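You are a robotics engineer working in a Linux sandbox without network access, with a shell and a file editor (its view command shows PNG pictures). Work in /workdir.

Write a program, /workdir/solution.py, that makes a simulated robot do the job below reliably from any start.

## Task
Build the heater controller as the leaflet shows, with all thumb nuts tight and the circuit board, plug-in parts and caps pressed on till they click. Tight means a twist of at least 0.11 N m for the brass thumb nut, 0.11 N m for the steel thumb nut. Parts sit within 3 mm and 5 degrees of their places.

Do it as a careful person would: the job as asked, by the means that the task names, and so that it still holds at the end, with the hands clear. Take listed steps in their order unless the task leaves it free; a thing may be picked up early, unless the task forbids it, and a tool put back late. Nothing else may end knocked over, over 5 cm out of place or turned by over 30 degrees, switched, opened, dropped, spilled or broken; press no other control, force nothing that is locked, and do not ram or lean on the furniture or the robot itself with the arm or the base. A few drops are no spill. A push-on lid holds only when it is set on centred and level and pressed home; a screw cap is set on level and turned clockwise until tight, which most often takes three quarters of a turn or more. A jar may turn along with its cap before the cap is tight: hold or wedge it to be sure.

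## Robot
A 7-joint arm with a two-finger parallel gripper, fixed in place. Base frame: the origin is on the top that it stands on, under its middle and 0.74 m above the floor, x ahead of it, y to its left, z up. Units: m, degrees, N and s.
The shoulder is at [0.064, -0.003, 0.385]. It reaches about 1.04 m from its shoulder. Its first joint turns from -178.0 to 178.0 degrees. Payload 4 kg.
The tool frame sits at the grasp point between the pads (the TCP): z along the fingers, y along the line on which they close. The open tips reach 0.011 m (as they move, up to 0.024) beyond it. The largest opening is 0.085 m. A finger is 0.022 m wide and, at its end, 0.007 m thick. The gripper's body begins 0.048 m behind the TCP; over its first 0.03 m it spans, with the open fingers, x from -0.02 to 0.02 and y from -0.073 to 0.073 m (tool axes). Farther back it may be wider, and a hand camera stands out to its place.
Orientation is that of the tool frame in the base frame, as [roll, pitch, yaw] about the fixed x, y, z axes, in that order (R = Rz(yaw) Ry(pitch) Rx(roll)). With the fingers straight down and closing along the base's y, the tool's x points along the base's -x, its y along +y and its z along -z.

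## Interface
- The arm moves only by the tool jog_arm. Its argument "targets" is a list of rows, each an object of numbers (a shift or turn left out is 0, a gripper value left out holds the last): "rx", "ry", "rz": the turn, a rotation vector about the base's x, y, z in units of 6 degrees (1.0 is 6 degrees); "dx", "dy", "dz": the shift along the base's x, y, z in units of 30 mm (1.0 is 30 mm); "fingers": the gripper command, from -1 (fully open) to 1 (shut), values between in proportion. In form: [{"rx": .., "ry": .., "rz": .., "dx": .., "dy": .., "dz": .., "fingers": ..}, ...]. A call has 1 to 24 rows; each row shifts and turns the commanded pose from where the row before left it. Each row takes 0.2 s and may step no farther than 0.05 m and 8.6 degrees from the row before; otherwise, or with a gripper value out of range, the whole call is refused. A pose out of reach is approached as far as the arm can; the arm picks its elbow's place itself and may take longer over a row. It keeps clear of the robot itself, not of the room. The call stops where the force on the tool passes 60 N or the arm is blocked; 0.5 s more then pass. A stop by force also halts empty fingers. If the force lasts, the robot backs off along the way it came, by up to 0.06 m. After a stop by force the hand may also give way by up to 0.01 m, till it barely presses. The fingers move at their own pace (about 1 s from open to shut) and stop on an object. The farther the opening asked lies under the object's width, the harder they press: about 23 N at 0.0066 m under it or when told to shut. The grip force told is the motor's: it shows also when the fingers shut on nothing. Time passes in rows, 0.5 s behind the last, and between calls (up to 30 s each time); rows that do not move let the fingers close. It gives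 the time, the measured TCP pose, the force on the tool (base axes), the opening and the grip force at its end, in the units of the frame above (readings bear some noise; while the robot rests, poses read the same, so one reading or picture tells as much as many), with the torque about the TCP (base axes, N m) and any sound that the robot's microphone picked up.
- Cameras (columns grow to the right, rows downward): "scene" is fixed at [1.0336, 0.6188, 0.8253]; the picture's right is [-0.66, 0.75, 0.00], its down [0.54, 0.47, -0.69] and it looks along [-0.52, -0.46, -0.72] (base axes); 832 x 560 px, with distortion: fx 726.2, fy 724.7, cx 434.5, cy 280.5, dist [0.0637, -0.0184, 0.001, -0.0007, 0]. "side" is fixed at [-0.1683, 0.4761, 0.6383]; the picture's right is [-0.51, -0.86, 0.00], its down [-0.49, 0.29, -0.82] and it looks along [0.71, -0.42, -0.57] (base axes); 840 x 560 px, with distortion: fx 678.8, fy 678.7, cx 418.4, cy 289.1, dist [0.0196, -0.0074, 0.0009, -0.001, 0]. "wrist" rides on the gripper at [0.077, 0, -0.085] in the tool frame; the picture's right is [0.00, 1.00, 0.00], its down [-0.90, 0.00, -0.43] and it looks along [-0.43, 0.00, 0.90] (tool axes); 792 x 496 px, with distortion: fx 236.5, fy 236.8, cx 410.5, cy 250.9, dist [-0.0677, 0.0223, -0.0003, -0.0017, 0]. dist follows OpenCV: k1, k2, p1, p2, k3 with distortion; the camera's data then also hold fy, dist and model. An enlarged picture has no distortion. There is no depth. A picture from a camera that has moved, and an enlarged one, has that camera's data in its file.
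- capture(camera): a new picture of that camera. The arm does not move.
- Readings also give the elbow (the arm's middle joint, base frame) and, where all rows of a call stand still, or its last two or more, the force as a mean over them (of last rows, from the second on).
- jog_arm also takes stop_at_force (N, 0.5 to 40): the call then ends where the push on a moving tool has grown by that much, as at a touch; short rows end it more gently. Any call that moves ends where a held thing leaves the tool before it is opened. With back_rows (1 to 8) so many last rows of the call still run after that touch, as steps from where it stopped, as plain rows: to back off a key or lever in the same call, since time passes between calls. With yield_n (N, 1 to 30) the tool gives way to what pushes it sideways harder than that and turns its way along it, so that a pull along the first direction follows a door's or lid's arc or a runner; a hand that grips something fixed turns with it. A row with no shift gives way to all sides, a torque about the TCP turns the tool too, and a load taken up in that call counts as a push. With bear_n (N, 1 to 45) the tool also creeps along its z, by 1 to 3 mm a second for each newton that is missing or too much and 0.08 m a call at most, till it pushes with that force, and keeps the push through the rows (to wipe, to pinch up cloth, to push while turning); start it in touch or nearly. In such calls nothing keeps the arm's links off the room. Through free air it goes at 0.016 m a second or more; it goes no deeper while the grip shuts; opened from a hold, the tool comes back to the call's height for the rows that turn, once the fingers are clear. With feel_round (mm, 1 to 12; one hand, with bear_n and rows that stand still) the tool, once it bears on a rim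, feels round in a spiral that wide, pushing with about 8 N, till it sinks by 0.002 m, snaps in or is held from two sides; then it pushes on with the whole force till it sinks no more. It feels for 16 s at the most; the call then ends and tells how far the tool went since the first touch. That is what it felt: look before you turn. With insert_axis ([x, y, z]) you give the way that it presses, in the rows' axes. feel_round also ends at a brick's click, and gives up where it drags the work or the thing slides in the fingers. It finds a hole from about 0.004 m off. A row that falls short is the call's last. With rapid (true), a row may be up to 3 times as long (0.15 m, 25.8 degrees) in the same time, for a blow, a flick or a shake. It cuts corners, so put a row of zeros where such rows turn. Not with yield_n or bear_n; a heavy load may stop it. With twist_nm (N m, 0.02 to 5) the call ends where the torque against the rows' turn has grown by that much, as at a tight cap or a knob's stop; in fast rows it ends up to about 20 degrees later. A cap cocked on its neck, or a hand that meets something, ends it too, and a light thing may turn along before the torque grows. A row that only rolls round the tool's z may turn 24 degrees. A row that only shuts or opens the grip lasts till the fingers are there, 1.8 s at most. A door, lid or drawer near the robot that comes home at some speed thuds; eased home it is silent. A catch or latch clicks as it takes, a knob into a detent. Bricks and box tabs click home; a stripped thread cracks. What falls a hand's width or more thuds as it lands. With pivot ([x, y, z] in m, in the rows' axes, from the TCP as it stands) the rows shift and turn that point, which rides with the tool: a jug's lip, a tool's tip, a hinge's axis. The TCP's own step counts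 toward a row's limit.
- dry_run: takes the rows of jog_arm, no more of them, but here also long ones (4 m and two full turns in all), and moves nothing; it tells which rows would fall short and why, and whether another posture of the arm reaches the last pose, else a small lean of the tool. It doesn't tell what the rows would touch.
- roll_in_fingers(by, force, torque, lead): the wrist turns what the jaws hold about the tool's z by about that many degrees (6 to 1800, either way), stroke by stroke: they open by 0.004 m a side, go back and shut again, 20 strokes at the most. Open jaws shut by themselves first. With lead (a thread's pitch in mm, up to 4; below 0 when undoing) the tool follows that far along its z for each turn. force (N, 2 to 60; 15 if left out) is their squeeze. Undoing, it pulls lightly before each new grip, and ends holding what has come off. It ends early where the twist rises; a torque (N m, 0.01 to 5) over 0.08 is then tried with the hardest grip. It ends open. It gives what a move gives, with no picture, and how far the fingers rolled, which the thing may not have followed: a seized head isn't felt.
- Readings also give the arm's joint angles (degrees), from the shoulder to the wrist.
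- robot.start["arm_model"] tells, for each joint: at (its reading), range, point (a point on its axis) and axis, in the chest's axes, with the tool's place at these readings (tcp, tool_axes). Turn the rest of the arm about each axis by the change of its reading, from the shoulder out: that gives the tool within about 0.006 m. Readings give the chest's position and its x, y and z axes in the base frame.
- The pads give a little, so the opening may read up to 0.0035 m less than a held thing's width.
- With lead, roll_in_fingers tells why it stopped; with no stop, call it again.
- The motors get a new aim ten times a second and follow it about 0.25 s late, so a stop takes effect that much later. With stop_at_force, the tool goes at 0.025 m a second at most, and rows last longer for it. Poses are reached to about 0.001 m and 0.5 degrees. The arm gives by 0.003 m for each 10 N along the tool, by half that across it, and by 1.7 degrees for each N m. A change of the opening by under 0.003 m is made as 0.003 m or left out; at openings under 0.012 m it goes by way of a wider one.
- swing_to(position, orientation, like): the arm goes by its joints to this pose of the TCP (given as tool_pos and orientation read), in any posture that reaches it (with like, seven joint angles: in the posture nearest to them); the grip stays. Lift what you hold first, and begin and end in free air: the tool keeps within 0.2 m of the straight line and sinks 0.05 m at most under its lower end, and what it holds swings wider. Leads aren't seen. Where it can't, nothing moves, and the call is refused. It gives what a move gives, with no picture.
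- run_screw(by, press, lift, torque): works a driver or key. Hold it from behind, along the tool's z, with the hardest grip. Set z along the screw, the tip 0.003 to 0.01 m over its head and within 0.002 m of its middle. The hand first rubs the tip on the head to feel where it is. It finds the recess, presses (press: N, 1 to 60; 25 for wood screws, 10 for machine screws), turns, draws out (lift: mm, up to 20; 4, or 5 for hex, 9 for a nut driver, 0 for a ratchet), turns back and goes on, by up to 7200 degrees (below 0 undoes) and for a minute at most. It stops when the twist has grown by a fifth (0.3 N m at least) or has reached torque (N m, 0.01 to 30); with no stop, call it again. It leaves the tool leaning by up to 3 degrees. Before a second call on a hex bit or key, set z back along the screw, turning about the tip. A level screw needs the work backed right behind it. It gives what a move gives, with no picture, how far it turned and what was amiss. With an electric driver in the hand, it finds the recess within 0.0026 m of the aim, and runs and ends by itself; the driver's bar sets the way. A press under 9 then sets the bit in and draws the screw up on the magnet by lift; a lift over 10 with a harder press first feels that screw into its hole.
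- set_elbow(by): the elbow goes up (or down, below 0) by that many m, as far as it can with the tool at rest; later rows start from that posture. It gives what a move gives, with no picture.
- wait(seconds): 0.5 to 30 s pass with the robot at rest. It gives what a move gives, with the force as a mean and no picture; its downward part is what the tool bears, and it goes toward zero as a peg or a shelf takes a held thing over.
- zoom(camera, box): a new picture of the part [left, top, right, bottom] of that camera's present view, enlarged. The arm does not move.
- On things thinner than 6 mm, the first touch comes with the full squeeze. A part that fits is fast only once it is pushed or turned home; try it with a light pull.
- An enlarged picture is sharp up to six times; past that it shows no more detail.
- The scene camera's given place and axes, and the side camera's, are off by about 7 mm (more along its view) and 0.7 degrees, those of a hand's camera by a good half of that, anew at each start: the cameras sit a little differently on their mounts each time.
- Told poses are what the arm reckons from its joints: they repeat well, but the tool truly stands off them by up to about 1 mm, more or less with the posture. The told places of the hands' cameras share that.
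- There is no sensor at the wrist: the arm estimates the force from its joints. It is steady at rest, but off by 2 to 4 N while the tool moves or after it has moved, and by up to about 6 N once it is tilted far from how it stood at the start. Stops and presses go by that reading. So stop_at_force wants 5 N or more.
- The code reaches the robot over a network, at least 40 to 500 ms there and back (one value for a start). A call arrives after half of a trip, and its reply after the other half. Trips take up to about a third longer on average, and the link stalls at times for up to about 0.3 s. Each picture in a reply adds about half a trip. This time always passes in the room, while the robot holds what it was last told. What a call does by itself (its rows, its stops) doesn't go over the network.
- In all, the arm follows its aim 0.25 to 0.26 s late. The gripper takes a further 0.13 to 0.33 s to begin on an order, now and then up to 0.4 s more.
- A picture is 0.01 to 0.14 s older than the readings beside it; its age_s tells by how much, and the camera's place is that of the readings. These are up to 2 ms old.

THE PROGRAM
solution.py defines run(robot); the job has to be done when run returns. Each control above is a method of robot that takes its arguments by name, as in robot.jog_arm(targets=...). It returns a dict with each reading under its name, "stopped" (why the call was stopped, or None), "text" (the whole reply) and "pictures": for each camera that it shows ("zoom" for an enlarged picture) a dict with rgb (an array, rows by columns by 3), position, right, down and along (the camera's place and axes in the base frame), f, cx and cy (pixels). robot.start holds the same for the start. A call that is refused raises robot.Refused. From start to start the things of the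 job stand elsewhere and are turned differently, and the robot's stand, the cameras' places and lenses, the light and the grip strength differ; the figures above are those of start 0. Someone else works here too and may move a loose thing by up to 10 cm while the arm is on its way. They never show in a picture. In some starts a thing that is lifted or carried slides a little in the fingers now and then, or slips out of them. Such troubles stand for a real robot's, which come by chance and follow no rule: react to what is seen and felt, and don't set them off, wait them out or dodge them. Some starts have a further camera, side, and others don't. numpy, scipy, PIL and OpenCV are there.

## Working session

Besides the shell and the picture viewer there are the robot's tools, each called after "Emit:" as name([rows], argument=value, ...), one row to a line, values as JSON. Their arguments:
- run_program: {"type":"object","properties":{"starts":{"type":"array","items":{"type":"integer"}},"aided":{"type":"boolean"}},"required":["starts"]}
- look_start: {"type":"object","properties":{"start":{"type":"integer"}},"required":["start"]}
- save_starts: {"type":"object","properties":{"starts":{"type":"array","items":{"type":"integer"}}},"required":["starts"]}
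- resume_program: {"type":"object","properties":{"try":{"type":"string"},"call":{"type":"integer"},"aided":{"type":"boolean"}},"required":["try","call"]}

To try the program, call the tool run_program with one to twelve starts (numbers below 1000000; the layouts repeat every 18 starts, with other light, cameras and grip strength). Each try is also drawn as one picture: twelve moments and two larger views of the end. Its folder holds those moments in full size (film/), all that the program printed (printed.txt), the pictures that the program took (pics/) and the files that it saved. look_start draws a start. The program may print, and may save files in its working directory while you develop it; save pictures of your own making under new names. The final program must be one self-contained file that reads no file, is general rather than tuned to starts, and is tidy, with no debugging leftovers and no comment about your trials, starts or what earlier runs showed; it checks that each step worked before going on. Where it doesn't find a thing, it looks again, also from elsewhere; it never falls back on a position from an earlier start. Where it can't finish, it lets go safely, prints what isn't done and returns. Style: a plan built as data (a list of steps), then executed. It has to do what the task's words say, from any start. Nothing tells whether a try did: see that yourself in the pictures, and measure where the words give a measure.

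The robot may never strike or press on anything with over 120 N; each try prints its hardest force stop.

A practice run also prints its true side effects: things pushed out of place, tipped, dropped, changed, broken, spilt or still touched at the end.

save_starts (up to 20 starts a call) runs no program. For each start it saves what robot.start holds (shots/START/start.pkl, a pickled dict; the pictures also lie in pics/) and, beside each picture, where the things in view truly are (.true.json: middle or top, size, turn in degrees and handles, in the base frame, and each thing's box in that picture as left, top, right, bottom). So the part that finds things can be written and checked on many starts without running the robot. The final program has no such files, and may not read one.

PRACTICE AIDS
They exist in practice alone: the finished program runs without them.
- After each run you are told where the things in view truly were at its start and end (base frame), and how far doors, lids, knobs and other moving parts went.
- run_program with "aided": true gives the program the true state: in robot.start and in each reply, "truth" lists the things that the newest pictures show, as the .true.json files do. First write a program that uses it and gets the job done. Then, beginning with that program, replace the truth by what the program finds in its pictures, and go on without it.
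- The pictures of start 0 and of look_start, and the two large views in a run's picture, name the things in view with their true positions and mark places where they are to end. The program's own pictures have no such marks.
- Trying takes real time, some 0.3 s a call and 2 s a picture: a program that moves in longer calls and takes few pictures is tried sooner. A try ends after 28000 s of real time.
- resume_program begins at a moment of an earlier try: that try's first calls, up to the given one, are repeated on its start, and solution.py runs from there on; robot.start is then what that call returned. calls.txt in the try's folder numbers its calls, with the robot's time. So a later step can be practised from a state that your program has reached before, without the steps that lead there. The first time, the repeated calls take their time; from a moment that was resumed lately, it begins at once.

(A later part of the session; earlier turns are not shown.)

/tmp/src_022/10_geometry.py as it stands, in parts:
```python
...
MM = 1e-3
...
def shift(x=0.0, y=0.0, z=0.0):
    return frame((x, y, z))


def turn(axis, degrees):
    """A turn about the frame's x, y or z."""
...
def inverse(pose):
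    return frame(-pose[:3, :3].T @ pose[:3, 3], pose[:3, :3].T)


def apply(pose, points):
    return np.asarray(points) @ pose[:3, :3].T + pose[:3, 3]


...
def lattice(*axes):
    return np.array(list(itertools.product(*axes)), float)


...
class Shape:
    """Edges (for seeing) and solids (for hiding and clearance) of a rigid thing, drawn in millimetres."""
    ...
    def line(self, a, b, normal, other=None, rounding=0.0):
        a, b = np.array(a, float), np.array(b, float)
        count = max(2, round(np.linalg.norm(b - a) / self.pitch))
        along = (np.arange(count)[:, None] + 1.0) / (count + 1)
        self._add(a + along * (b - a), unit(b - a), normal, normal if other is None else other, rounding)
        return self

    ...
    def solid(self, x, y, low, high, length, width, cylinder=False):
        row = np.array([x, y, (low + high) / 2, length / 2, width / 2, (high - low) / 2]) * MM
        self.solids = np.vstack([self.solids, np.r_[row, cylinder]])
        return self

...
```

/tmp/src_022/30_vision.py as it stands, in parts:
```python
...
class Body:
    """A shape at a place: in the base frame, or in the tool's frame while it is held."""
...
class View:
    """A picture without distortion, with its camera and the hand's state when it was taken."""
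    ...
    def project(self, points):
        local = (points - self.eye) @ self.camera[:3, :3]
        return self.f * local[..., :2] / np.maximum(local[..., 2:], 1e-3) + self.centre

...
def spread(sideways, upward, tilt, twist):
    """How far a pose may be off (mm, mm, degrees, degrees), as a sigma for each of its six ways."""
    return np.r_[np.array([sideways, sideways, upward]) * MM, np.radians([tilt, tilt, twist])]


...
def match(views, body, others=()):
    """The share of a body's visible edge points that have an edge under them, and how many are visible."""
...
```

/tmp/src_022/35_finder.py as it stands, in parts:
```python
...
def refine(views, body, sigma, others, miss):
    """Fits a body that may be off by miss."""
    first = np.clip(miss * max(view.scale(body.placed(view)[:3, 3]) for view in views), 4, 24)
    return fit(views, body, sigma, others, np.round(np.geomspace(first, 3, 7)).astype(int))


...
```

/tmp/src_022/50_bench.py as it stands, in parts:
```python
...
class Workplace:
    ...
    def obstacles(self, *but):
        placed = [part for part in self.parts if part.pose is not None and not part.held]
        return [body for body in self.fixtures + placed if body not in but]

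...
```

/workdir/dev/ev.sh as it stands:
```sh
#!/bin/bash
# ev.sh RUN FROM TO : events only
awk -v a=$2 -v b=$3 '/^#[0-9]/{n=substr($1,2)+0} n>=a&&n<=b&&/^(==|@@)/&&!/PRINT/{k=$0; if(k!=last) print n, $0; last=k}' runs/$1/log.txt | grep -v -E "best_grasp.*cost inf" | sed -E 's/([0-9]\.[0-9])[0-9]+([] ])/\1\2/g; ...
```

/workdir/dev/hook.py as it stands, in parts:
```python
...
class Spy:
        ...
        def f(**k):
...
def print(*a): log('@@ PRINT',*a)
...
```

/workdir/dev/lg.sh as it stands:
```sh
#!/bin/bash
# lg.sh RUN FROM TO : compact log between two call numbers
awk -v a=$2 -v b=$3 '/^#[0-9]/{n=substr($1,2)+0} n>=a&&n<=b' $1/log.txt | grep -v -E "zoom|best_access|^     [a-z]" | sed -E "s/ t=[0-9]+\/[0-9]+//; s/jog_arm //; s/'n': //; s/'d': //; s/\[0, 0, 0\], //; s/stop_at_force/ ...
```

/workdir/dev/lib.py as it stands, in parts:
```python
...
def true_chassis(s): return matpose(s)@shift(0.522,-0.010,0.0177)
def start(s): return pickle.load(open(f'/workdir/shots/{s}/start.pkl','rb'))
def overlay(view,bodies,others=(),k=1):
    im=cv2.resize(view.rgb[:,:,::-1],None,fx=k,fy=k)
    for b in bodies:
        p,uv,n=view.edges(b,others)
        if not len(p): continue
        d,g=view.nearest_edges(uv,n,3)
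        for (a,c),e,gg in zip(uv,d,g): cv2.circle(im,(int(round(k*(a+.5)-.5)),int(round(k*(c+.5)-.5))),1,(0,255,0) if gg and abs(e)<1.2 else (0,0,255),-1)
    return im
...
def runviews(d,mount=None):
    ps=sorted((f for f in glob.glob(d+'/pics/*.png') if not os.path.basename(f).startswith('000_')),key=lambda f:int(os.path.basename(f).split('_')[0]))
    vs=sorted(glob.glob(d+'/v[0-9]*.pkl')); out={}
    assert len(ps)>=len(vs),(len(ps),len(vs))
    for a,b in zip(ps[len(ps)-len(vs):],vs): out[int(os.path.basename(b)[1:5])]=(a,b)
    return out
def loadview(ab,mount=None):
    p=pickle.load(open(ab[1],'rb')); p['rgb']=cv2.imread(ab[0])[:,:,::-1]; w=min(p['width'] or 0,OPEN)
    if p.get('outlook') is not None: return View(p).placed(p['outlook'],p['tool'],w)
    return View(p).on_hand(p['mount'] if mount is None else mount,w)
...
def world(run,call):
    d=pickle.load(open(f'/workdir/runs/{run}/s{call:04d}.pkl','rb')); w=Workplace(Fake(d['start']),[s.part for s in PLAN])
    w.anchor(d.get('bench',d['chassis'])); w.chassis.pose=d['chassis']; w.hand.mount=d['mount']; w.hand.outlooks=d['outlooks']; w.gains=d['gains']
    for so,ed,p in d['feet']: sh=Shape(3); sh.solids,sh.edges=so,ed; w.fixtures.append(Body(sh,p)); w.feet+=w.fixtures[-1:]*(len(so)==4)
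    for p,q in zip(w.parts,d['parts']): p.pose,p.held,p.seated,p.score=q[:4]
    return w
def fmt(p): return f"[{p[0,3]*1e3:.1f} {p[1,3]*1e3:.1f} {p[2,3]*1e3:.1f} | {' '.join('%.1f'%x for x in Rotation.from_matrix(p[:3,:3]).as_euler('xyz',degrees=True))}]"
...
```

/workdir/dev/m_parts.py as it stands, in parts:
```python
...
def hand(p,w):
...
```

```bash
cd /workdir; dev/lg.sh runs/023_start11 298 303 120 | grep zoom;  dev/lg.sh runs/023_start11 437 442 120 | grep zoom; dev/lg.sh runs/023_start11 353 368 150 | grep -E "zoom|see_held|w=1[0-9]"; cat dev/show.py
```

```text
#359 {1, w: 0.0} -> [-216.0 140.4 30.9] F=[-0.6, 0.8, 2.8] w=17.6
#360 {saf: 9, 18, [0.0, 0.0, 86.0]} -> [-216.0 140.2 117.3] F=[0.3, -0.1, -0.3] w=17.6
== see_held brass nut 1s 0.51 [9.77 0.02 33.93 | 156.17 56.45 -27.92]
#362 swing_to {err: 0.5} -> [292.1 164.5 66.9] F=[2.0, -0.9, 0.2] w=17.6
== see_held brass nut 1s 0.53 [9.85 0.23 33.92 | 152.82 59.74 -30.94]
#364 {2, [-0.54, -1.5, -18.43]} -> [293.7 164.4 48.2] F=[2.4, -0.6, 1.9] w=17.6
#365 {saf: 7, 7, [0.0, 0.0, -20.7]} -> [294.4 165.0 29.9] F=[-1.5, -2.1, 5.5] w=17.6
#366 {1, [0.0, 0.0, 0.95]} -> [294.4 165.1 29.9] F=[-1.3, -2.0, 5.5] w=17.6
import sys; sys.path.insert(0,'/workdir/dev')
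from lib import *
# show.py RUN ncols scale calls...
R=runviews('runs/'+sys.argv[1]); nc=int(sys.argv[2]); sc=float(sys.argv[3]); L=[]
for k in map(int,sys.argv[4:]):
    k=min(R,key=lambda j:abs(j-k)); im=cv2.resize(cv2.imread(R[k][0]),(int(792*sc),int(496*sc)),interpolation=cv2.INTER_AREA); cv2.putText(im,str(k),(3,14),0,0.5,(0,0,255),1); L.append(im)
while len(L)%nc: L.append(L[0]*0)
cv2.imwrite('/tmp/o.png',np.vstack([np.hstack(L[i:i+nc]) for i in range(0,len(L),nc)]))
```

```bash
cd /workdir; python3 dev/show.py 023_start11 4 0.4 252 255 269 272 300 303 439 442
```

```text
(no output)
```

View /tmp/o.png

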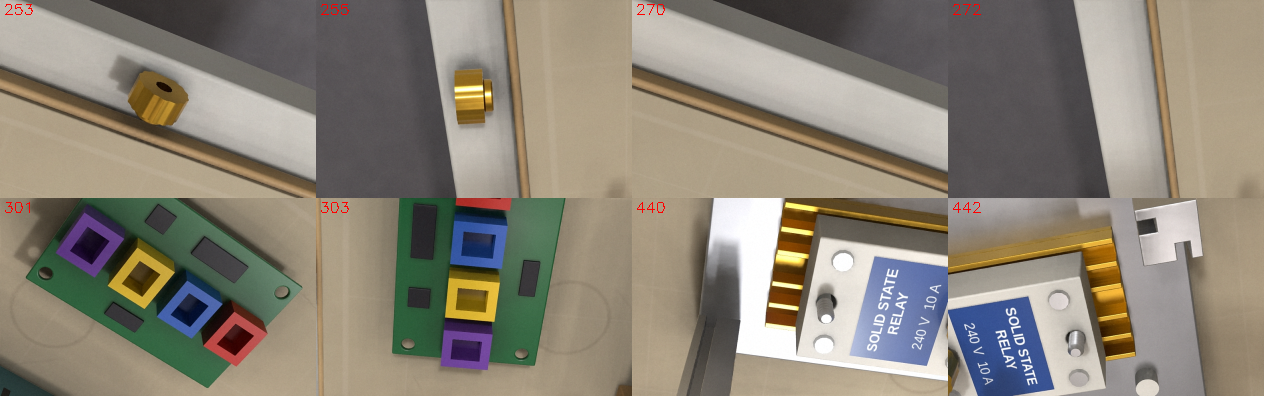

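```bash
cd /workdir; dev/ev.sh 023_start15 745 870 160 | grep -v -E "see_held|sifted +[0-9]+s $" | head -24; dev/lg.sh runs/023_start15 780 790 170; dev/lg.sh runs/023_start15 810 816 170;  python3 dev/show.py 023_start15 4 0.4 768 771 791 794 817 820 1830 1833
```

```text
746 @@ DROP [-53.8 -70.0 86.0 | 1.6 0.4 0.4]
748 @@ TROUBLE the arm was stopped on its way (None)
754 inspect 6s False 0.0 [-57.0 -67.8 -8.8 | -4.6 0.6 0.1] lean 5 or True
763 sifted  0s [-54.8 -68.0 -1.2 | 91.8 -0.9 0.3] [-49.6 -115.2 11.6 | 95.8 -14.6 177.8]
771 inspect 14s True 0.8 [-54.9 -67.4 -0.5 | 91.4 -2.0 0.6] lean 91 or False
781 on_end 20s 126 126 126 126 126 126 126 126 128 128 128 128 129 129 129 129
781 way_out 1s [-54.6 -92.2 23.5 | -180.0 0.0 6.6] pull [ 4.  4. -0.]
788 drag 11s 
797 inspect 9s True 0.7 [-52.3 -64.8 -0.4 | 90.6 -2.2 0.2] lean 91 or False
807 on_end 21s 126 126 126 126 126 126 126 126 128 128 128 128 129 129 129 129
807 way_out 1s [-52.2 -89.5 23.9 | -180.0 0.0 7.0] pull [ 5.  0. -0.]
814 drag 10s 
823 inspect 9s True 0.7 [-48.7 -64.7 -1.1 | 90.4 -2.2 0.1] lean 90 or False
833 on_end 37s 126 126 126 126 126 126 126 126 128 128 128 128 129 129 129 129
833 way_out 1s [-48.6 -89.5 23.3 | -180.0 0.0 6.9] pull [ 5.  0. -0.]
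840 drag 10s 
849 inspect 9s True 0.8 [-45.1 -64.7 -1.6 | 89.1 -2.1 0.1] lean 89 or False
859 on_end 17s 126 126 126 126 126 126 126 126 128 128 128 128 129 129 129 129
859 way_out 0s [-45.0 -89.5 23.4 | -180.0 0.0 6.8] pull [-5. -0.  0.]
867 drag 9s 
867 @@ TROUBLE there is no way to take the black panel
#780 swing_to {err: 0.7} -> [-234.4 -15.3 86.1] F=[-0.1, -0.6, 0.0] w=85.3
   fit[measure_feet] body 0.93 moved [0.27 0.19 0.27 | 0.00 -0.06 0.05] at [-234.67 -98.15 -5.97 | 0.00 -0.05 0.08]
== best_grasp black panel 0s cost inf
== on_end black panel 20s 126 126 126 126 126 126 126 126 128 128 128 128 129 129 129 129
== best_grasp black panel 27s cost inf
== best_grasp black panel 20s cost inf
== way_out black panel 1s [-54.64 -92.23 23.57 | -180.00 0.02 6.68] pull [ 4.  4. -0.]
#782 {1, w: 0.0} -> [-234.3 -15.5 86.0] F=[0.1, -0.6, 0.1] w=0.0
#783 swing_to {err: 0.4} -> [-104.5 6.7 176.1] F=[-1.9, 1.8, -3.0] w=0.0
#784 swing_to {err: 1.1} -> [-54.9 -92.5 93.6] F=[-0.2, 2.4, 0.3] w=0.0
#785 {4, [0.0, 0.0, -40.0]} -> [-54.8 -92.4 52.8] F=[0.2, 3.0, 0.3] w=0.0
#786 {saf: 6, 16, [0.0, 0.0, -45.0]} -> [-54.6 -92.7 23.4] F=[-1.2, 0.7, 1.4] w=0.0 stopped in row 13: TOUCH
#787 {bear_n: 6, 2, [3.54, 3.54, 0.0]} -> [-51.3 -89.7 23.3] F=[-2.6, -1.2, 3.8] w=0.0
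#788 {2, [0.0, 0.0, 30.0]} -> [-51.2 -89.3 51.4] F=[-1.3, 2.0, -3.2] w=0.0
== drag black panel 11s
#789 {1, w: 85.0} -> [-51.1 -88.9 50.9] F=[-1.5, 1.9, -2.4] w=85.3
#790 {6, [0.0, 0.0, 70.0]} -> [-51.6 -88.9 121.7] F=[-2.5, 2.9, -0.2] w=85.3
#810 swing_to {err: 0.8} -> [-52.3 -90.5 93.5] F=[-1.0, 1.0, 1.0] w=0.0
#811 {4, [0.0, 0.0, -40.0]} -> [-52.9 -89.9 53.3] F=[-0.9, 1.6, -0.6] w=0.0
#812 {saf: 6, 16, [0.0, 0.0, -45.0]} -> [-53.0 -89.6 23.2] F=[-1.0, 3.0, 1.0] w=0.0 stopped in row 13: TOUCH
#813 {bear_n: 6, 2, [5.0, 0.0, 0.0]} -> [-48.8 -89.4 23.2] F=[-7.0, 2.7, 7.4] w=0.0
#814 {2, [0.0, 0.0, 30.0]} -> [-47.1 -89.2 50.7] F=[-0.1, 3.1, -2.1] w=0.0
== drag black panel 10s
#815 {1, w: 85.0} -> [-47.2 -89.6 50.6] F=[0.9, 2.0, -0.8] w=85.0
#816 {6, [0.0, 0.0, 70.0]} -> [-47.8 -89.3 120.9] F=[-0.7, 1.2, -2.1] w=85.0
```

View /tmp/o.png

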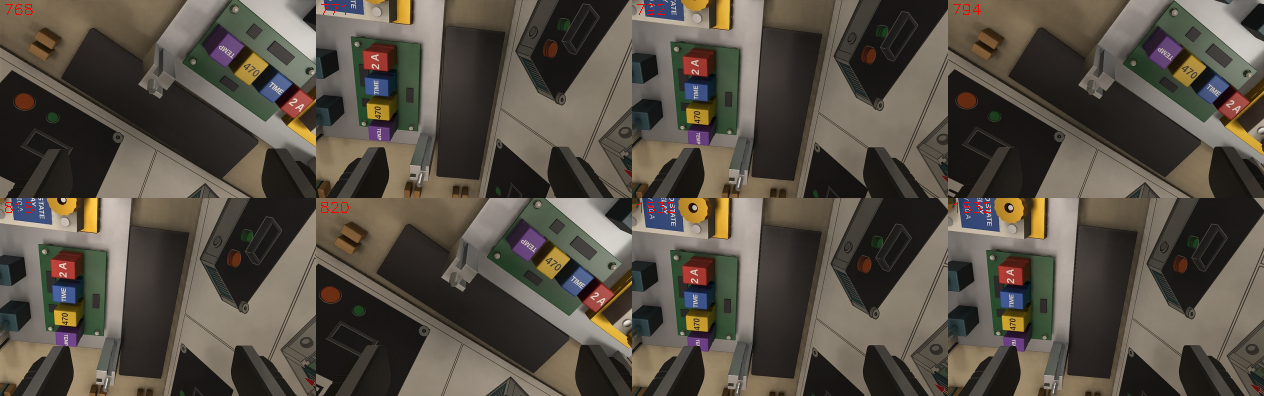

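```bash
cd /workdir; cat > /tmp/m.py <<'E'
exec(open('/workdir/dev/lib.py').read())
R=runviews('runs/023_start15'); w=world('023_start15',max(int(f[-8:-4]) for f in glob.glob('runs/023_start15/s*.pkl')))
B=w.bench.pose; out=[]
for k in (768,771,774,777):
    k=min(R,key=lambda j:abs(j-k)); v=loadview(R[k]); im=v.rgb[:,:,::-1].copy(); im=np.uint8(np.clip((im/255.)**0.6*255,0,255))
    for y,z,c in ((-122,-6.3,(0,0,255)),(-130,-6.3,(0,255,0))):
        for p in v.project(apply(B,lattice(np.arange(-220,100,6),[y],[z])*MM)): cv2.circle(im,(int(p[0]),int(p[1])),1,c,-1)
    print(k,(apply(inverse(B),v.eye)*1e3).round()); out.append(im)
cv2.imwrite('/tmp/o.png',np.vstack([np.hstack(out[:2]),np.hstack(out[2:])]))
E
python3 /tmp/m.py
```

```text
768 [-120.   -5.  203.]
771 [ 53. -80. 203.]
774 [-91.  18. 170.]
776 [-272.  110.  169.]
```

View /tmp/o.png

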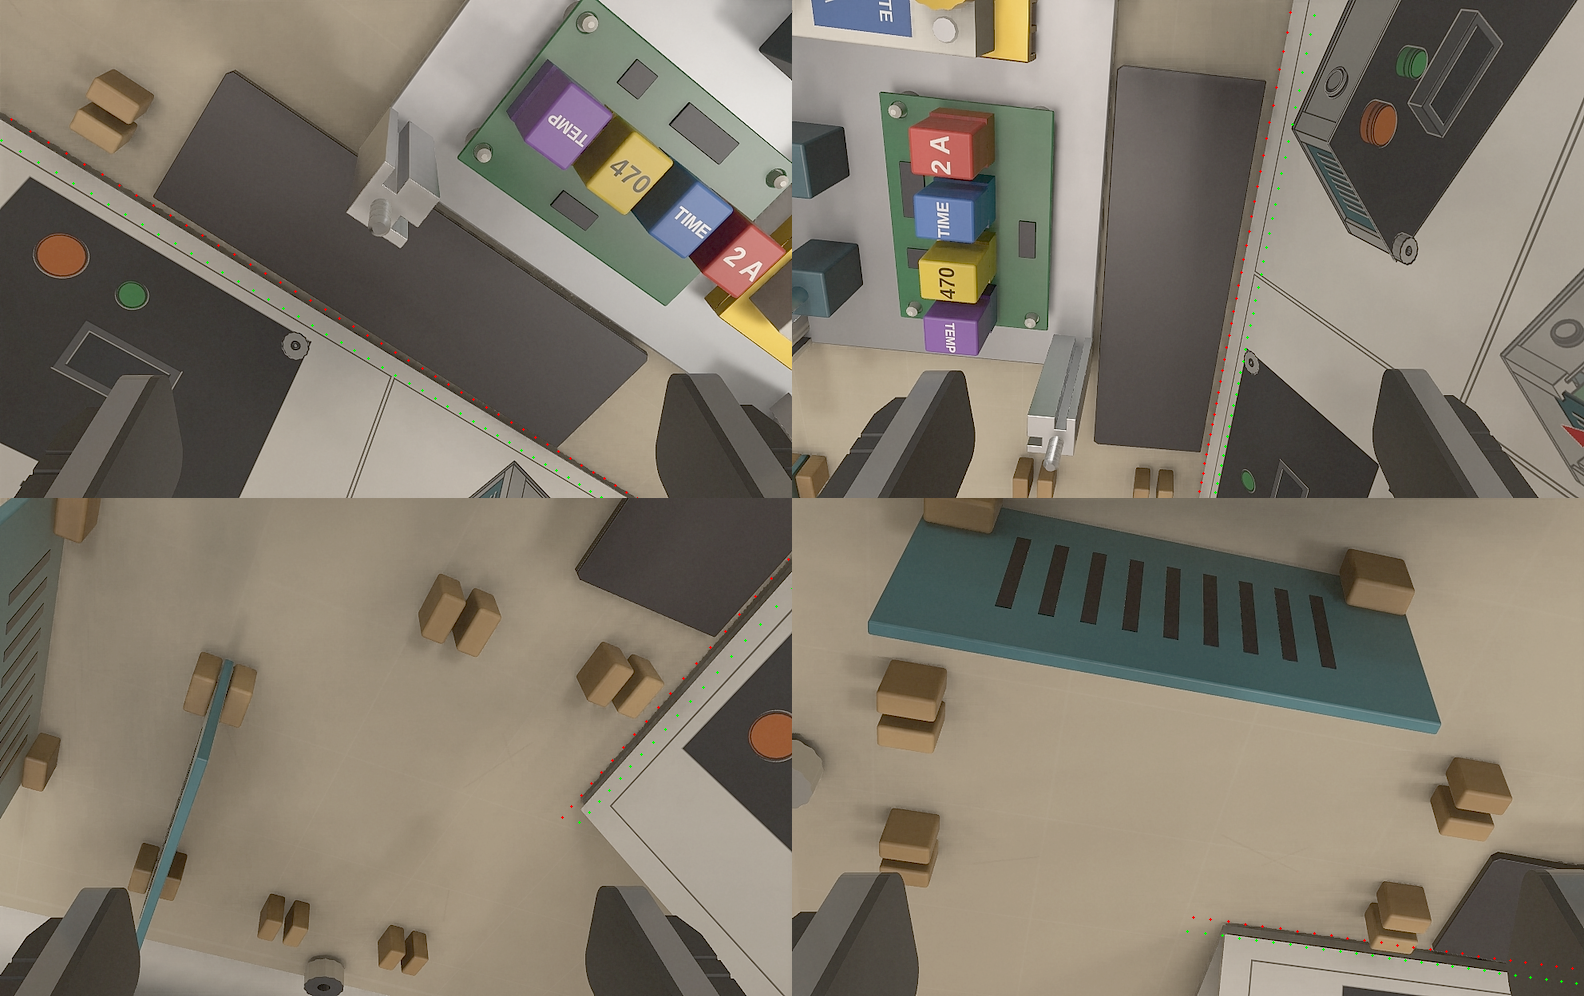

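```bash
cd /workdir; cat > /tmp/m.py <<'E'
exec(open('/workdir/dev/lib.py').read())
import re
for run in ('023_start15','023_start12','023_start10','023_start16'):
    R=runviews('runs/'+run); c=min(int(f[-8:-4]) for f in glob.glob(f'runs/{run}/s*.pkl')); w=world(run,c); B=w.bench.pose
    log=open(f'runs/{run}/log.txt').read()
    wr=[int(m.group(1)) for m in re.finditer(r'^#(\d+) zoom wrist',log,re.M)]
    ks=[k for k in wr if k<=c][6:]+([768,771,774,776] if run.endswith('15') else [])
    views=[loadview(R[k],w.hand.mount) for k in ks]
    sh=Shape(4).solid(0,-3,0,300,420,4); N=(0,1,0)
    sh.line((-210,0,0),(210,0,0),N).line((-210,0,0),(-210,0,297),N).line((210,0,0),(210,0,297),N)
    best=[]
    for y in (-121,-123,-125):
      for a in (26,27.5,29):
        b=Body(sh,B@shift(0,y*MM,-4*MM)@turn('x',a)); s=refine(views,b,spread(3,3,2,1),w.obstacles(w.fixtures[3],w.bench),0.004); best.append((round(s,2),fmt(inverse(B)@b.pose),match(views,b)[1]))
    print(run,sorted(best)[::-1][:3])
E
python3 /tmp/m.py
```

```text
023_start15 [(np.float64(0.98), '[-0.0 -120.7 -0.5 | 30.1 -0.0 0.0]', 567), (np.float64(0.98), '[-0.0 -120.7 -0.5 | 30.1 -0.0 0.0]', 567), (np.float64(0.98), '[-0.0 -120.7 -0.5 | 30.1 -0.0 0.0]', 567)]
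023_start12 [(np.float64(0.96), '[-0.2 -120.6 0.4 | 30.3 0.1 -0.0]', 390), (np.float64(0.96), '[-0.2 -120.6 0.4 | 30.3 0.1 -0.0]', 389), (np.float64(0.96), '[-0.2 -120.6 0.4 | 30.2 0.1 -0.0]', 390)]
023_start10 [(np.float64(0.98), '[-0.2 -120.6 0.1 | 30.3 -0.0 0.1]', 382), (np.float64(0.98), '[-0.2 -120.6 0.1 | 30.3 -0.0 0.1]', 382), (np.float64(0.98), '[-0.2 -120.6 0.1 | 30.3 -0.0 0.1]', 382)]
023_start16 [(np.float64(0.97), '[-0.2 -120.5 -0.7 | 30.0 0.1 -0.0]', 380), (np.float64(0.97), '[-0.2 -120.5 -0.7 | 30.0 0.1 -0.0]', 380), (np.float64(0.97), '[-0.2 -120.5 -0.7 | 30.0 0.1 -0.0]', 380)]
```

```bash
cd /workdir; dev/ev.sh 023_start13 764 900 170 | grep -v -E "see_held|sifted +[0-9]+s $" | head -24; dev/lg.sh runs/023_start13 850 866 230 | grep -v zoom; grep "STATE" runs/023_start13/log.txt | grep vent
```

```text
764 @@ DROP [-178.7 73.7 92.9 | 3.5 -2.2 9.0]
766 @@ TROUBLE the arm was stopped on its way (None)
772 inspect 7s False 0.1 [-185.5 71.1 6.5 | 21.6 7.4 18.5] lean 23 or True
781 sifted  0s [-183.3 85.3 7.8 | 88.6 -12.8 7.7] [-45.6 10.6 19.1 | 66.4 -25.1 6.8] [-97.4 12.5 12.5 | 69.3 2.2 89.4]
786 inspect 10s True 0.8 [-183.3 85.8 7.9 | 87.9 -13.2 7.7] lean 88 or True
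801 on_end 119s 128 128 128 128 128 128 128 128 129 129 129 129 130 130 130 130 131 131 131 131 132 132 132 132
801 best_grasp 124s cost 210.0 tilt 90 w 49.5 open 53.5 gcost 0.4 [-10.3 15.0 24.7 | 90.0 0.0 -15.0]
801 best_grasp 2s cost 210.0 tilt 90 w 49.5 open 53.5 gcost 0.4 [-10.3 -15.0 24.7 | -90.0 0.0 15.0]
809 take 11s 
851 set_down 42s [-285.8 -98.2 47.4 | 177.4 -89.9 -177.3]
852 inspect RAISED NoWay there is no clear way for the arm
855 @@ TROUBLE the arm was stopped on its way (the arm was blocked (forearm on something outside); the commanded pose is now the measured one)
858 @@ TROUBLE the arm was stopped on its way (the force on the tool passed its limit at 60 N (the readings are from after the stop); the commanded pose is now the measur
861 @@ TROUBLE the arm was stopped on its way (the arm was blocked; the commanded pose is now the measured one)
878 sifted  0s [-335.1 -42.4 9.3 | 87.7 -0.0 89.3] [-334.4 -42.3 12.0 | 105.7 -0.1 89.3] [-331.6 -44.1 25.2 | 102.5 6.4 93.2]
883 inspect 10s True 0.8 [-334.7 -42.4 9.8 | 89.6 0.1 89.3] lean 90 or True
898 on_end 117s 128 128 128 128 128 128 128 128 129 129 129 129 130 130 130 130 131 131 131 131 132 132 132 132
898 best_grasp 119s cost 214.0 tilt 90 w 49.5 open 61.5 gcost 4.9 [28.8 15.0 24.7 | 90.0 0.0 -15.0]
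898 best_grasp 1s cost 214.0 tilt 90 w 49.5 open 61.5 gcost 4.9 [28.8 -15.0 24.7 | -90.0 0.0 15.0]
#850 {1, w: 61.5} -> [-310.5 -113.5 51.7] F=[0.0, 0.3, 1.6] w=61.1
#851 {4, [-0.24, -43.43, 11.8]} -> [-311.2 -156.7 63.4] F=[1.1, 1.2, 0.6] w=61.1
== set_down vent panel 42s [-285.81 -98.20 47.40 | 177.47 -89.98 -177.37]
#852 {1, w: 85.0} -> [-311.0 -157.0 63.5] F=[0.9, 1.1, 0.8] w=85.1
== inspect vent panel RAISED NoWay there is no clear way for the arm
#853 {1, w: 85.0} -> [-311.0 -157.0 63.5] F=[0.9, 1.1, 0.7] w=85.1
#854 {6, [0.0, 0.0, 70.0]} -> [-310.9 -157.2 133.5] F=[0.9, 0.7, 1.0] w=85.1
#855 swing_to {err: 9.7} -> [-334.9 -286.4 139.9] F=[1.6, 1.0, 0.5] w=85.1 the arm was blocked (forearm on something outside) {the forearm leant on something, up to 27 N: , stops so far: 1}
@@ PRINT Trouble: the arm was stopped on its way (the arm was blocked (forearm on something outside); the commanded pose is now the measured one).
@@ TROUBLE vent panel the arm was stopped on its way (the arm was blocked (forearm on something outside); the commanded pose is now the measured one)
#856 {2, [0.0, 0.0, 30.0]} -> [-334.5 -285.9 169.6] F=[1.1, 0.9, 0.3] w=85.1  {the forearm leant on something, up to 8 N: , stops so far: 1}
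#857 {1, w: 85.0} -> [-334.5 -285.7 169.4] F=[1.2, 0.8, 0.3] w=85.1  {stops so far: 1}
#858 swing_to {err: 22.6} -> [-330.2 -292.6 178.1] F=[0.4, 1.1, 1.4] w=85.1 the force on the tool passed its limit at 60 N (the readings are from after the stop) {the forearm leant on something, up to 17 N: , stops so far: 2, the 
@@ PRINT Trouble: the arm was stopped on its way (the force on the tool passed its limit at 60 N (the readings are from after the stop); the commanded pose is now the measured one).
@@ TROUBLE vent panel the arm was stopped on its way (the force on the tool passed its limit at 60 N (the readings are from after the stop); the commanded pose is now the measured one)
#859 {2, [0.0, 0.0, 30.0]} -> [-330.4 -292.6 208.7] F=[2.8, -0.2, -0.9] w=85.1  {stops so far: 2, the hardest at 60 N}
#860 {1, w: 85.0} -> [-330.3 -292.7 208.2] F=[2.6, -0.2, -0.7] w=85.1  {stops so far: 2, the hardest at 60 N}
#861 swing_to {err: 21.8} -> [-325.3 -299.5 220.3] F=[1.2, -0.2, 0.9] w=85.1 the arm was blocked {the forearm leant on something, up to 19 N: , stops so far: 3, the hardest at 60 N}
@@ PRINT Trouble: the arm was stopped on its way (the arm was blocked; the commanded pose is now the measured one).
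@@ TROUBLE vent panel the arm was stopped on its way (the arm was blocked; the commanded pose is now the measured one)
#862 {2, [0.0, 0.0, 30.0]} -> [-325.6 -299.9 250.3] F=[0.7, 2.1, -1.7] w=85.1  {stops so far: 3, the hardest at 60 N}
#863 {1, w: 85.0} -> [-325.5 -300.0 250.1] F=[0.5, 2.1, -1.9] w=85.1  {stops so far: 3, the hardest at 60 N}
#864 swing_to {err: 0.7} -> [-309.1 -324.8 348.6] F=[-0.8, 0.9, -1.3] w=85.1  {stops so far: 3, the hardest at 60 N}
#865 swing_to {err: 1.1} -> [-108.8 -384.3 381.2] F=[-2.8, 1.2, -0.6] w=85.1  {stops so far: 3, the hardest at 60 N}
#866 swing_to {err: 3.6} -> [2.9 -391.4 460.5] F=[-3.1, 3.3, -1.0] w=85.1  {stops so far: 3, the hardest at 60 N}
#### STATE 749 begin vent panel
#### STATE 1026 begin vent panel
```

```bash
cd /workdir; dev/ev.sh 023_start14 876 990 170 | grep -v -E "see_held|sifted +[0-9]+s $" | head -34; dev/lg.sh runs/023_start14 898 906 200 ; python3 dev/show.py 023_start14 4 0.4 893 896 900 908 911 914 975 979
```

```text
876 @@ DROP steel nut [-6.3 21.8 132.9 | 3.9 -3.6 -95.5]
878 @@ TROUBLE steel nut the arm was stopped on its way (None)
884 inspect steel nut 11s False 0.0 [-6.1 21.8 -5.8 | 3.9 -3.6 -95.5] lean 5 or True
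893 sifted  0s [-3.7 19.4 53.7 | 4.6 -0.6 43.2] [156.3 140.4 11.4 | 176.3 87.0 -3.5] [104.6 145.2 11.0 | -8.7 88.5 -97.3]
898 inspect steel nut 10s True 0.8 [-2.7 18.8 53.2 | -0.3 -0.5 44.5] lean 1 or True
898 best_grasp steel nut 26s cost 25.8 tilt 0 w 18.0 open 30.0 gcost 6.5 [2.0 3.4 26.7 | 180.0 0.0 -120.0]
905 take steel nut RAISED Trouble the steel nut was not gripped
905 @@ TROUBLE steel nut the steel nut was not gripped
911 inspect steel nut 6s True 0.8 [-2.9 18.6 54.0 | -0.5 -0.0 45.1] lean 1 or True
911 best_grasp steel nut 19s cost 32.1 tilt 20 w 18.0 open 30.0 gcost 14.4 [-1.0 -1.8 29.7 | 180.0 20.0 -120.0]
918 take steel nut RAISED Trouble the steel nut was not gripped
918 @@ TROUBLE steel nut the steel nut was not gripped
924 inspect steel nut 6s True 0.8 [-2.9 18.8 53.7 | -0.3 -0.3 49.2] lean 0 or True
924 best_grasp steel nut 1s cost 68.6 tilt 0 w 18.0 open 30.0 gcost 3.8 [-0.0 0.0 26.7 | 180.0 0.0 45.0]
931 take steel nut RAISED Trouble the steel nut was not gripped
931 @@ TROUBLE steel nut the steel nut was not gripped
937 inspect steel nut 8s True 0.8 [-2.9 18.8 53.7 | -0.6 -0.7 48.6] lean 1 or True
937 best_grasp steel nut 1s cost 94.6 tilt 0 w 18.0 open 30.0 gcost 3.8 [-0.0 0.0 26.7 | 180.0 0.0 45.0]
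944 take steel nut RAISED Trouble the steel nut was not gripped
944 @@ TROUBLE steel nut the steel nut was not gripped
950 inspect steel nut 8s True 0.8 [-2.9 18.7 53.7 | -0.6 -0.3 49.3] lean 1 or True
950 best_grasp steel nut 1s cost 118.0 tilt 0 w 18.0 open 30.0 gcost 3.8 [-0.0 0.0 26.7 | 180.0 0.0 45.0]
957 take steel nut RAISED Trouble the steel nut was not gripped
957 @@ TROUBLE steel nut the steel nut was not gripped
963 inspect steel nut 9s True 0.8 [-2.9 18.8 53.5 | -0.3 -0.5 46.4] lean 1 or True
963 best_grasp steel nut 42s cost 44.0 tilt 25 w 18.0 open 30.0 gcost 22.7 [-3.5 -2.0 31.9 | 180.0 25.0 -150.0]
970 take steel nut RAISED Trouble the steel nut was not gripped
970 @@ TROUBLE steel nut the steel nut was not gripped
976 inspect steel nut 8s True 0.8 [-2.8 18.7 53.9 | -0.5 -0.2 46.4] lean 1 or True
985 sifted  0s [-3.9 19.0 53.4 | 3.6 1.2 40.4] [157.0 140.6 11.6 | 176.8 87.2 -3.1] [-52.6 52.3 56.2 | -161.7 89.4 -65.5]
990 inspect steel nut 7s True 0.8 [-2.7 18.8 53.2 | -0.2 -0.4 47.3] lean 1 or True
   fit[inspect] steel nut 0.82 moved [0.20 -1.17 -0.51 | -4.96 0.22 1.21] at [-2.79 18.80 53.27 | -0.31 -0.55 44.55]
== inspect steel nut 10s True 0.82 [-2.79 18.80 53.27 | -0.31 -0.55 44.55] lean 1 or True
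== best_grasp steel nut 1s cost inf
== best_grasp steel nut 26s cost 25.8 tilt 0 w 18.0 open 30.0 gcost 6.5 [2.00 3.46 26.71 | 180.00 0.00 -120.00]
#899 {1, w: 30.0} -> [-11.4 26.7 144.5] F=[-0.8, 0.9, -1.2] w=30.8
#900 swing_to {err: 0.9} -> [-4.7 22.5 124.5] F=[-0.9, -0.8, -1.5] w=30.8
   fit[take] body 0.68 moved [0.14 0.18 0.02 | 0.05 -0.06 -0.03] at [-2.81 19.03 53.29 | -0.25 -0.60 44.52]
#902 {3, [0.32, 0.01, -22.97]} -> [-4.3 22.7 101.7] F=[-0.1, 0.2, -1.2] w=30.8
#903 {saf: 12, 5, [0.23, -0.1, -22.0]} -> [-4.3 22.6 90.3] F=[-0.5, 2.3, 0.4] w=30.8 stopped in row 5: TOUCH
#904 {1, w: 30.0} -> [-4.3 22.5 90.4] F=[-0.6, 2.1, -0.3] w=30.8
#905 {4, [-0.28, -0.01, 45.0]} -> [-4.4 22.2 134.8] F=[-0.8, 0.5, -2.0] w=30.8
== take steel nut RAISED Trouble the steel nut was not gripped
@@ PRINT Trouble: the steel nut was not gripped.
@@ TROUBLE steel nut the steel nut was not gripped
#906 {2, [0.0, 0.0, 30.0]} -> [-4.1 22.4 165.6] F=[-0.3, 1.2, -1.7] w=30.8
```

View /tmp/o.png

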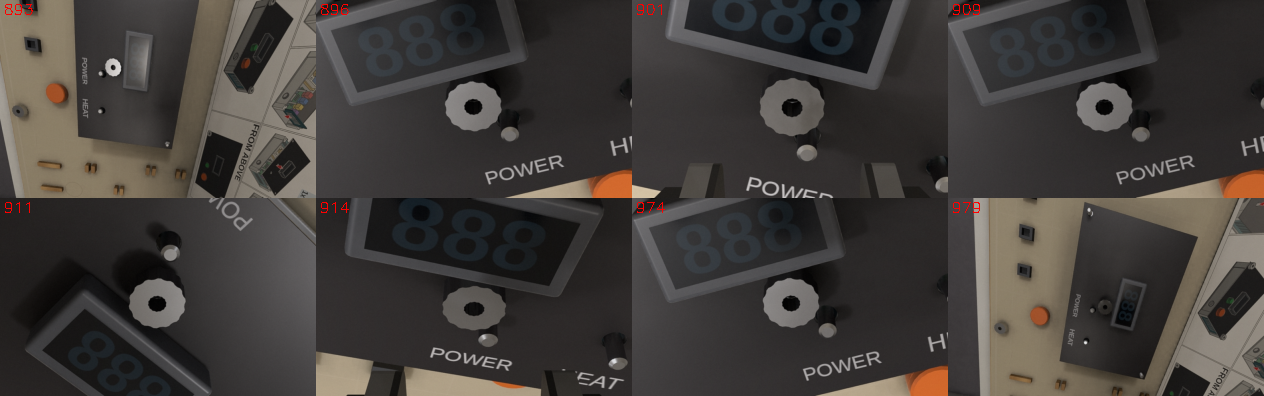

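```bash
cd /workdir; dev/lg.sh runs/023_start14 906 1030 200 | grep -E "saf: 12|best_grasp.*tilt|== take|set_down" | cut -c1-150; cat > /tmp/m.py <<'E'
exec(open('/workdir/dev/lib.py').read())
run='023_start14'; R=runviews('runs/'+run); c=max(int(f[-8:-4]) for f in glob.glob(f'runs/{run}/s*.pkl') if int(f[-8:-4])<880); w=world(run,c); B=w.bench.pose
lid=[p for p in w.parts if p.name=='lid'][0]; print(fmt(inverse(B)@lid.pose),fmt(inverse(B)@w.chassis.pose))
out=[]
vs=[loadview(R[min(R,key=lambda j:abs(j-k))]) for k in (896,898,901,911)]
for v in vs: v.rgb=np.uint8((v.rgb/255.)**0.6*255); out.append(overlay(v,[lid,w.chassis],[lid]))
cv2.imwrite('/tmp/o.png',np.vstack([np.hstack(out[:2]),np.hstack(out[2:])]))
E
python3 /tmp/m.py
```

```text
== best_grasp steel nut 19s cost 32.1 tilt 20 w 18.0 open 30.0 gcost 14.4 [-1.09 -1.88 29.76 | 180.00 20.00 -120.00]
#916 {saf: 12, 5, [3.75, 6.37, -20.72]} -> [-1.7 13.9 92.9] F=[-1.5, 2.1, 0.0] w=30.4 stopped in row 5: TOUCH
== take steel nut RAISED Trouble the steel nut was not gripped
== best_grasp steel nut 1s cost 68.6 tilt 0 w 18.0 open 30.0 gcost 3.8 [-0.00 0.00 26.71 | 180.00 0.00 45.00]
#929 {saf: 12, 5, [0.14, -0.13, -22.0]} -> [-3.2 18.9 90.5] F=[-0.9, 0.1, 0.4] w=30.4 stopped in row 5: TOUCH
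== take steel nut RAISED Trouble the steel nut was not gripped
== best_grasp steel nut 1s cost 94.6 tilt 0 w 18.0 open 30.0 gcost 3.8 [-0.00 0.00 26.71 | 180.00 0.00 45.00]
#942 {saf: 12, 5, [0.29, -0.26, -22.0]} -> [-3.3 18.1 90.7] F=[-1.3, 0.6, 1.2] w=30.4 stopped in row 5: TOUCH
== take steel nut RAISED Trouble the steel nut was not gripped
== best_grasp steel nut 1s cost 118.0 tilt 0 w 18.0 open 30.0 gcost 3.8 [-0.00 0.00 26.71 | 180.00 0.00 45.00]
#955 {saf: 12, 5, [0.14, -0.25, -22.0]} -> [-3.3 19.1 90.4] F=[-1.1, 0.2, -0.5] w=30.4 stopped in row 5: TOUCH
== take steel nut RAISED Trouble the steel nut was not gripped
== best_grasp steel nut 42s cost 44.0 tilt 25 w 18.0 open 30.0 gcost 22.7 [-3.55 -2.05 31.97 | 180.00 25.00 -150.00]
#968 {saf: 12, 5, [8.15, 4.75, -19.88]} -> [-4.3 11.4 92.6] F=[-3.7, 0.5, 1.0] w=30.4 stopped in row 5: TOUCH
== take steel nut RAISED Trouble the steel nut was not gripped
[-0.5 -1.4 50.6 | -0.0 0.1 -0.1] [-0.5 -0.9 -0.0 | 0.0 -0.0 -0.1]
```

View /tmp/o.png

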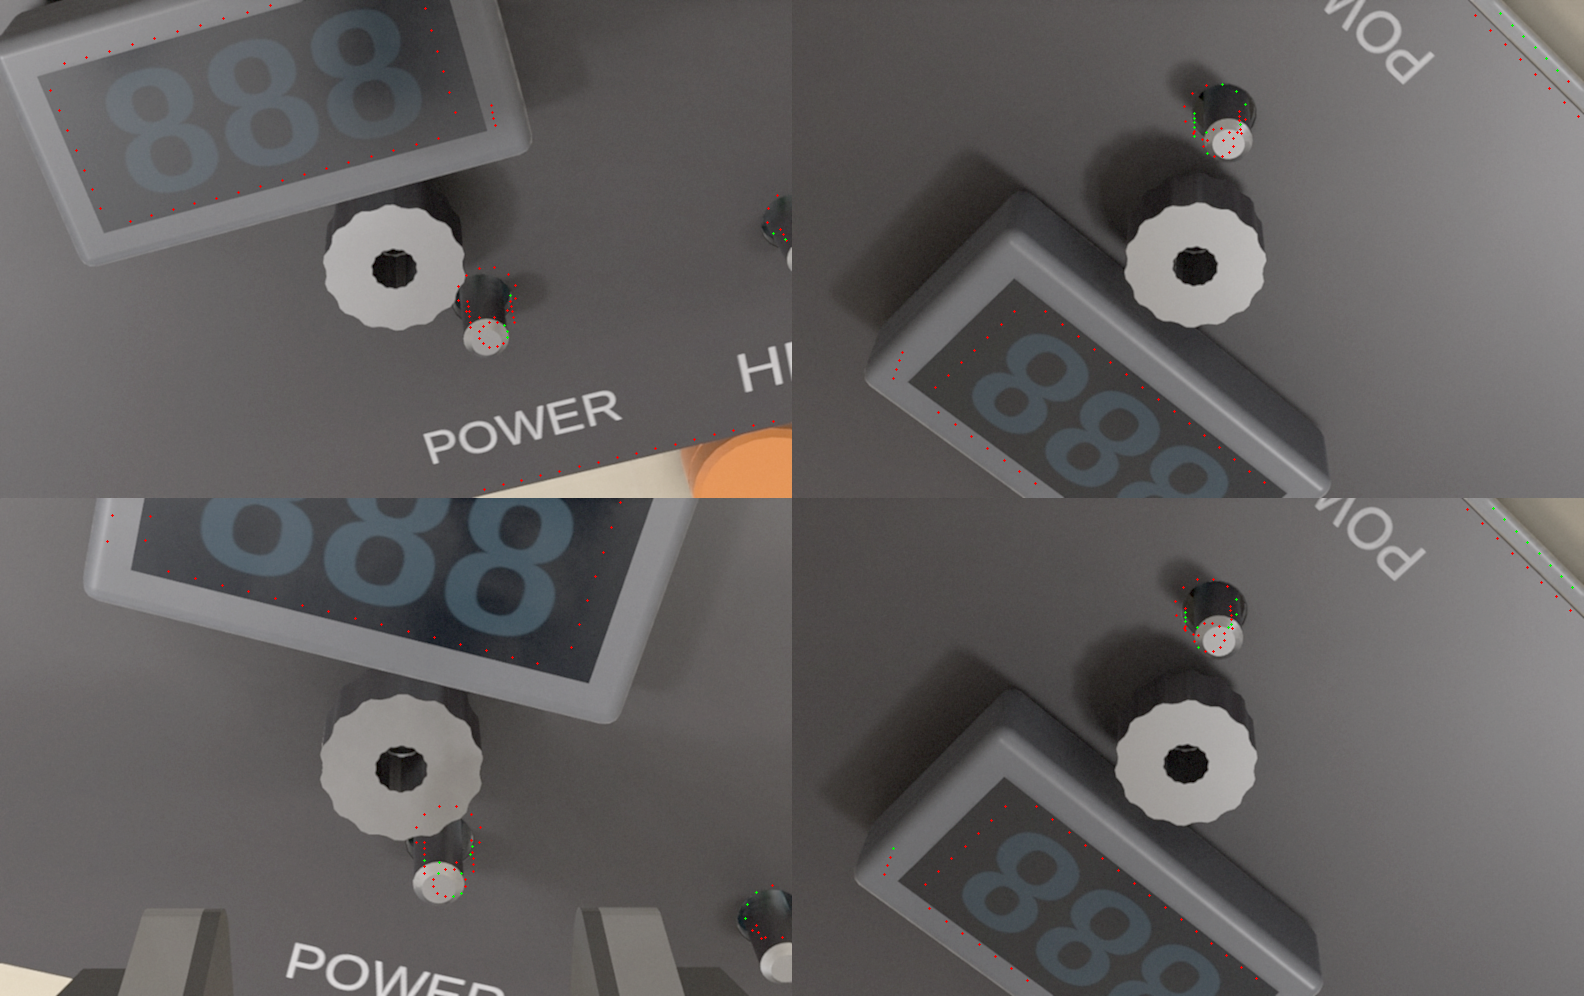

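```bash
cd /workdir; dev/lg.sh runs/023_start13 809 850 150 | grep -v zoom | head -30; cat > /tmp/m.py <<'E'
exec(open('/workdir/dev/lib.py').read())
out=[]
for s,c in ((13,'scene'),(11,'scene'),(14,'scene'),(11,'side'),(0,'side'),(3,'scene')):
    st=start(s)
    if c not in st['pictures']: continue
    v=View(st['pictures'][c]); B=true_chassis(s); im=v.rgb[:,:,::-1].copy()
    P=B@shift(0,-0.1206,0)@turn('x',30)
    for p in v.project(apply(P,lattice((-0.21,0.21),(0,-0.012),np.linspace(0,0.297,15)))): cv2.circle(im,(int(p[0]),int(p[1])),1,(0,0,255),-1)
    out.append(cv2.resize(im,(700,470)))
out=(out+[out[0]*0]*4)[:4]
cv2.imwrite('/tmp/o.png',np.vstack([np.hstack(out[:2]),np.hstack(out[2:])]))
E
python3 /tmp/m.py
```

```text
#809 {1, w: 0.0} -> [-193.8 60.2 20.7] F=[0.3, 0.5, 1.8] w=49.6
== take vent panel 11s
#810 {saf: 9, 19, [0.0, 0.0, 91.26]} -> [-193.9 60.2 111.6] F=[-0.5, 0.6, -0.6] w=49.6
== see_held vent panel 1s 0.70 [13.85 24.83 11.91 | 90.19 14.76 -0.07]
#812 swing_to {err: 3.0} -> [-205.1 -15.5 303.3] F=[2.0, 1.2, 0.1] w=49.6
#813 swing_to {err: 8.7} -> [-228.7 -49.6 300.0] F=[0.3, 1.3, 1.4] w=49.6
#814 swing_to REFUSED it found no way there; nothing moved {position: [0.26935590637923407, 0.0556397300542405, 0.3136485167267775], orientation: [-16
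#815 swing_to REFUSED it found no way there; nothing moved {position: [0.42690478979690566, 0.04770407515701586, 0.34742475866821315], orientation: [1
#816 swing_to REFUSED it found no way there; nothing moved {position: [0.26935590637923407, 0.0556397300542405, 0.3136485167267775], orientation: [-16
#817 swing_to REFUSED it found no way there; nothing moved {position: [0.5149700844923455, -0.027286676470297366, 0.3886982798399675], orientation: [1
#818 swing_to REFUSED it found no way there; nothing moved {position: [0.26935590637923407, 0.0556397300542405, 0.3136485167267775], orientation: [-16
#819 swing_to {err: 5.1} -> [-53.7 -183.3 336.8] F=[-1.9, 1.9, -1.0] w=49.6
#820 swing_to REFUSED it found no way there; nothing moved {position: [0.26935590637923407, 0.0556397300542405, 0.3136485167267775], orientation: [-16
#821 {3, [40.71, 4.03, 30.43]} -> [-12.4 -179.4 367.2] F=[-2.0, 2.4, -0.9] w=49.6
#822 {2, [2.49, 33.2, 5.9]} -> [-10.3 -145.7 373.3] F=[-3.0, 2.7, -0.4] w=49.6
#823 {3, [-41.15, 38.12, -21.78]} -> [-50.2 -107.8 351.4] F=[-1.4, 0.5, 0.1] w=49.6
#824 {4, [-83.77, 22.83, -33.98]} -> [-134.6 -85.2 317.8] F=[-0.1, 0.9, -0.4] w=49.6
#825 {5, [-116.79, 0.74, -20.98]} -> [-251.5 -85.3 297.2] F=[2.1, -0.8, 0.5] w=49.6
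#826 swing_to {err: 0.2} -> [-275.8 -119.0 294.0] F=[1.6, 1.1, 0.8] w=49.6
#827 swing_to {err: 2.4} -> [-298.9 -153.4 291.3] F=[2.0, 2.0, 1.0] w=49.6
#828 swing_to {err: 0.5} -> [-322.5 -188.3 288.0] F=[1.3, 0.5, 0.3] w=49.6
#829 swing_to {err: 2.6} -> [-310.4 -113.3 97.4] F=[0.2, -0.1, 1.3] w=49.6
#830 {2, [0.0, 0.0, -20.0]} -> [-310.2 -113.1 76.6] F=[1.5, 1.0, 1.0] w=49.6
== see_held vent panel 1s 0.75 [13.97 24.78 12.12 | 90.37 14.75 -0.04]
#832 {2, [0.01, -0.17, -20.08]} -> [-311.2 -113.3 57.1] F=[1.4, 0.3, 1.1] w=49.6
#833 {saf: 7, 7, [0.0, 0.0, -20.7]} -> [-310.8 -113.7 51.6] F=[1.4, 0.5, 2.4] w=49.6 stopped in row 4: TOUCH
#834 {1, [0.09, 0.31, 5.39]} -> [-310.9 -113.7 56.9] F=[1.6, 0.3, 0.1] w=49.6
#835 {saf: 7, 7, [0.0, 0.0, -20.7]} -> [-310.8 -113.9 52.0] F=[1.8, -0.2, 2.5] w=49.6 stopped in row 4: TOUCH
#836 {1, [0.09, 2.01, 4.99]} -> [-310.6 -111.0 56.5] F=[2.0, -1.0, -0.4] w=49.6
#837 {saf: 7, 7, [0.0, 0.0, -20.7]} -> [-310.5 -111.0 51.8] F=[1.6, -0.2, 2.3] w=49.6 stopped in row 4: TOUCH
```

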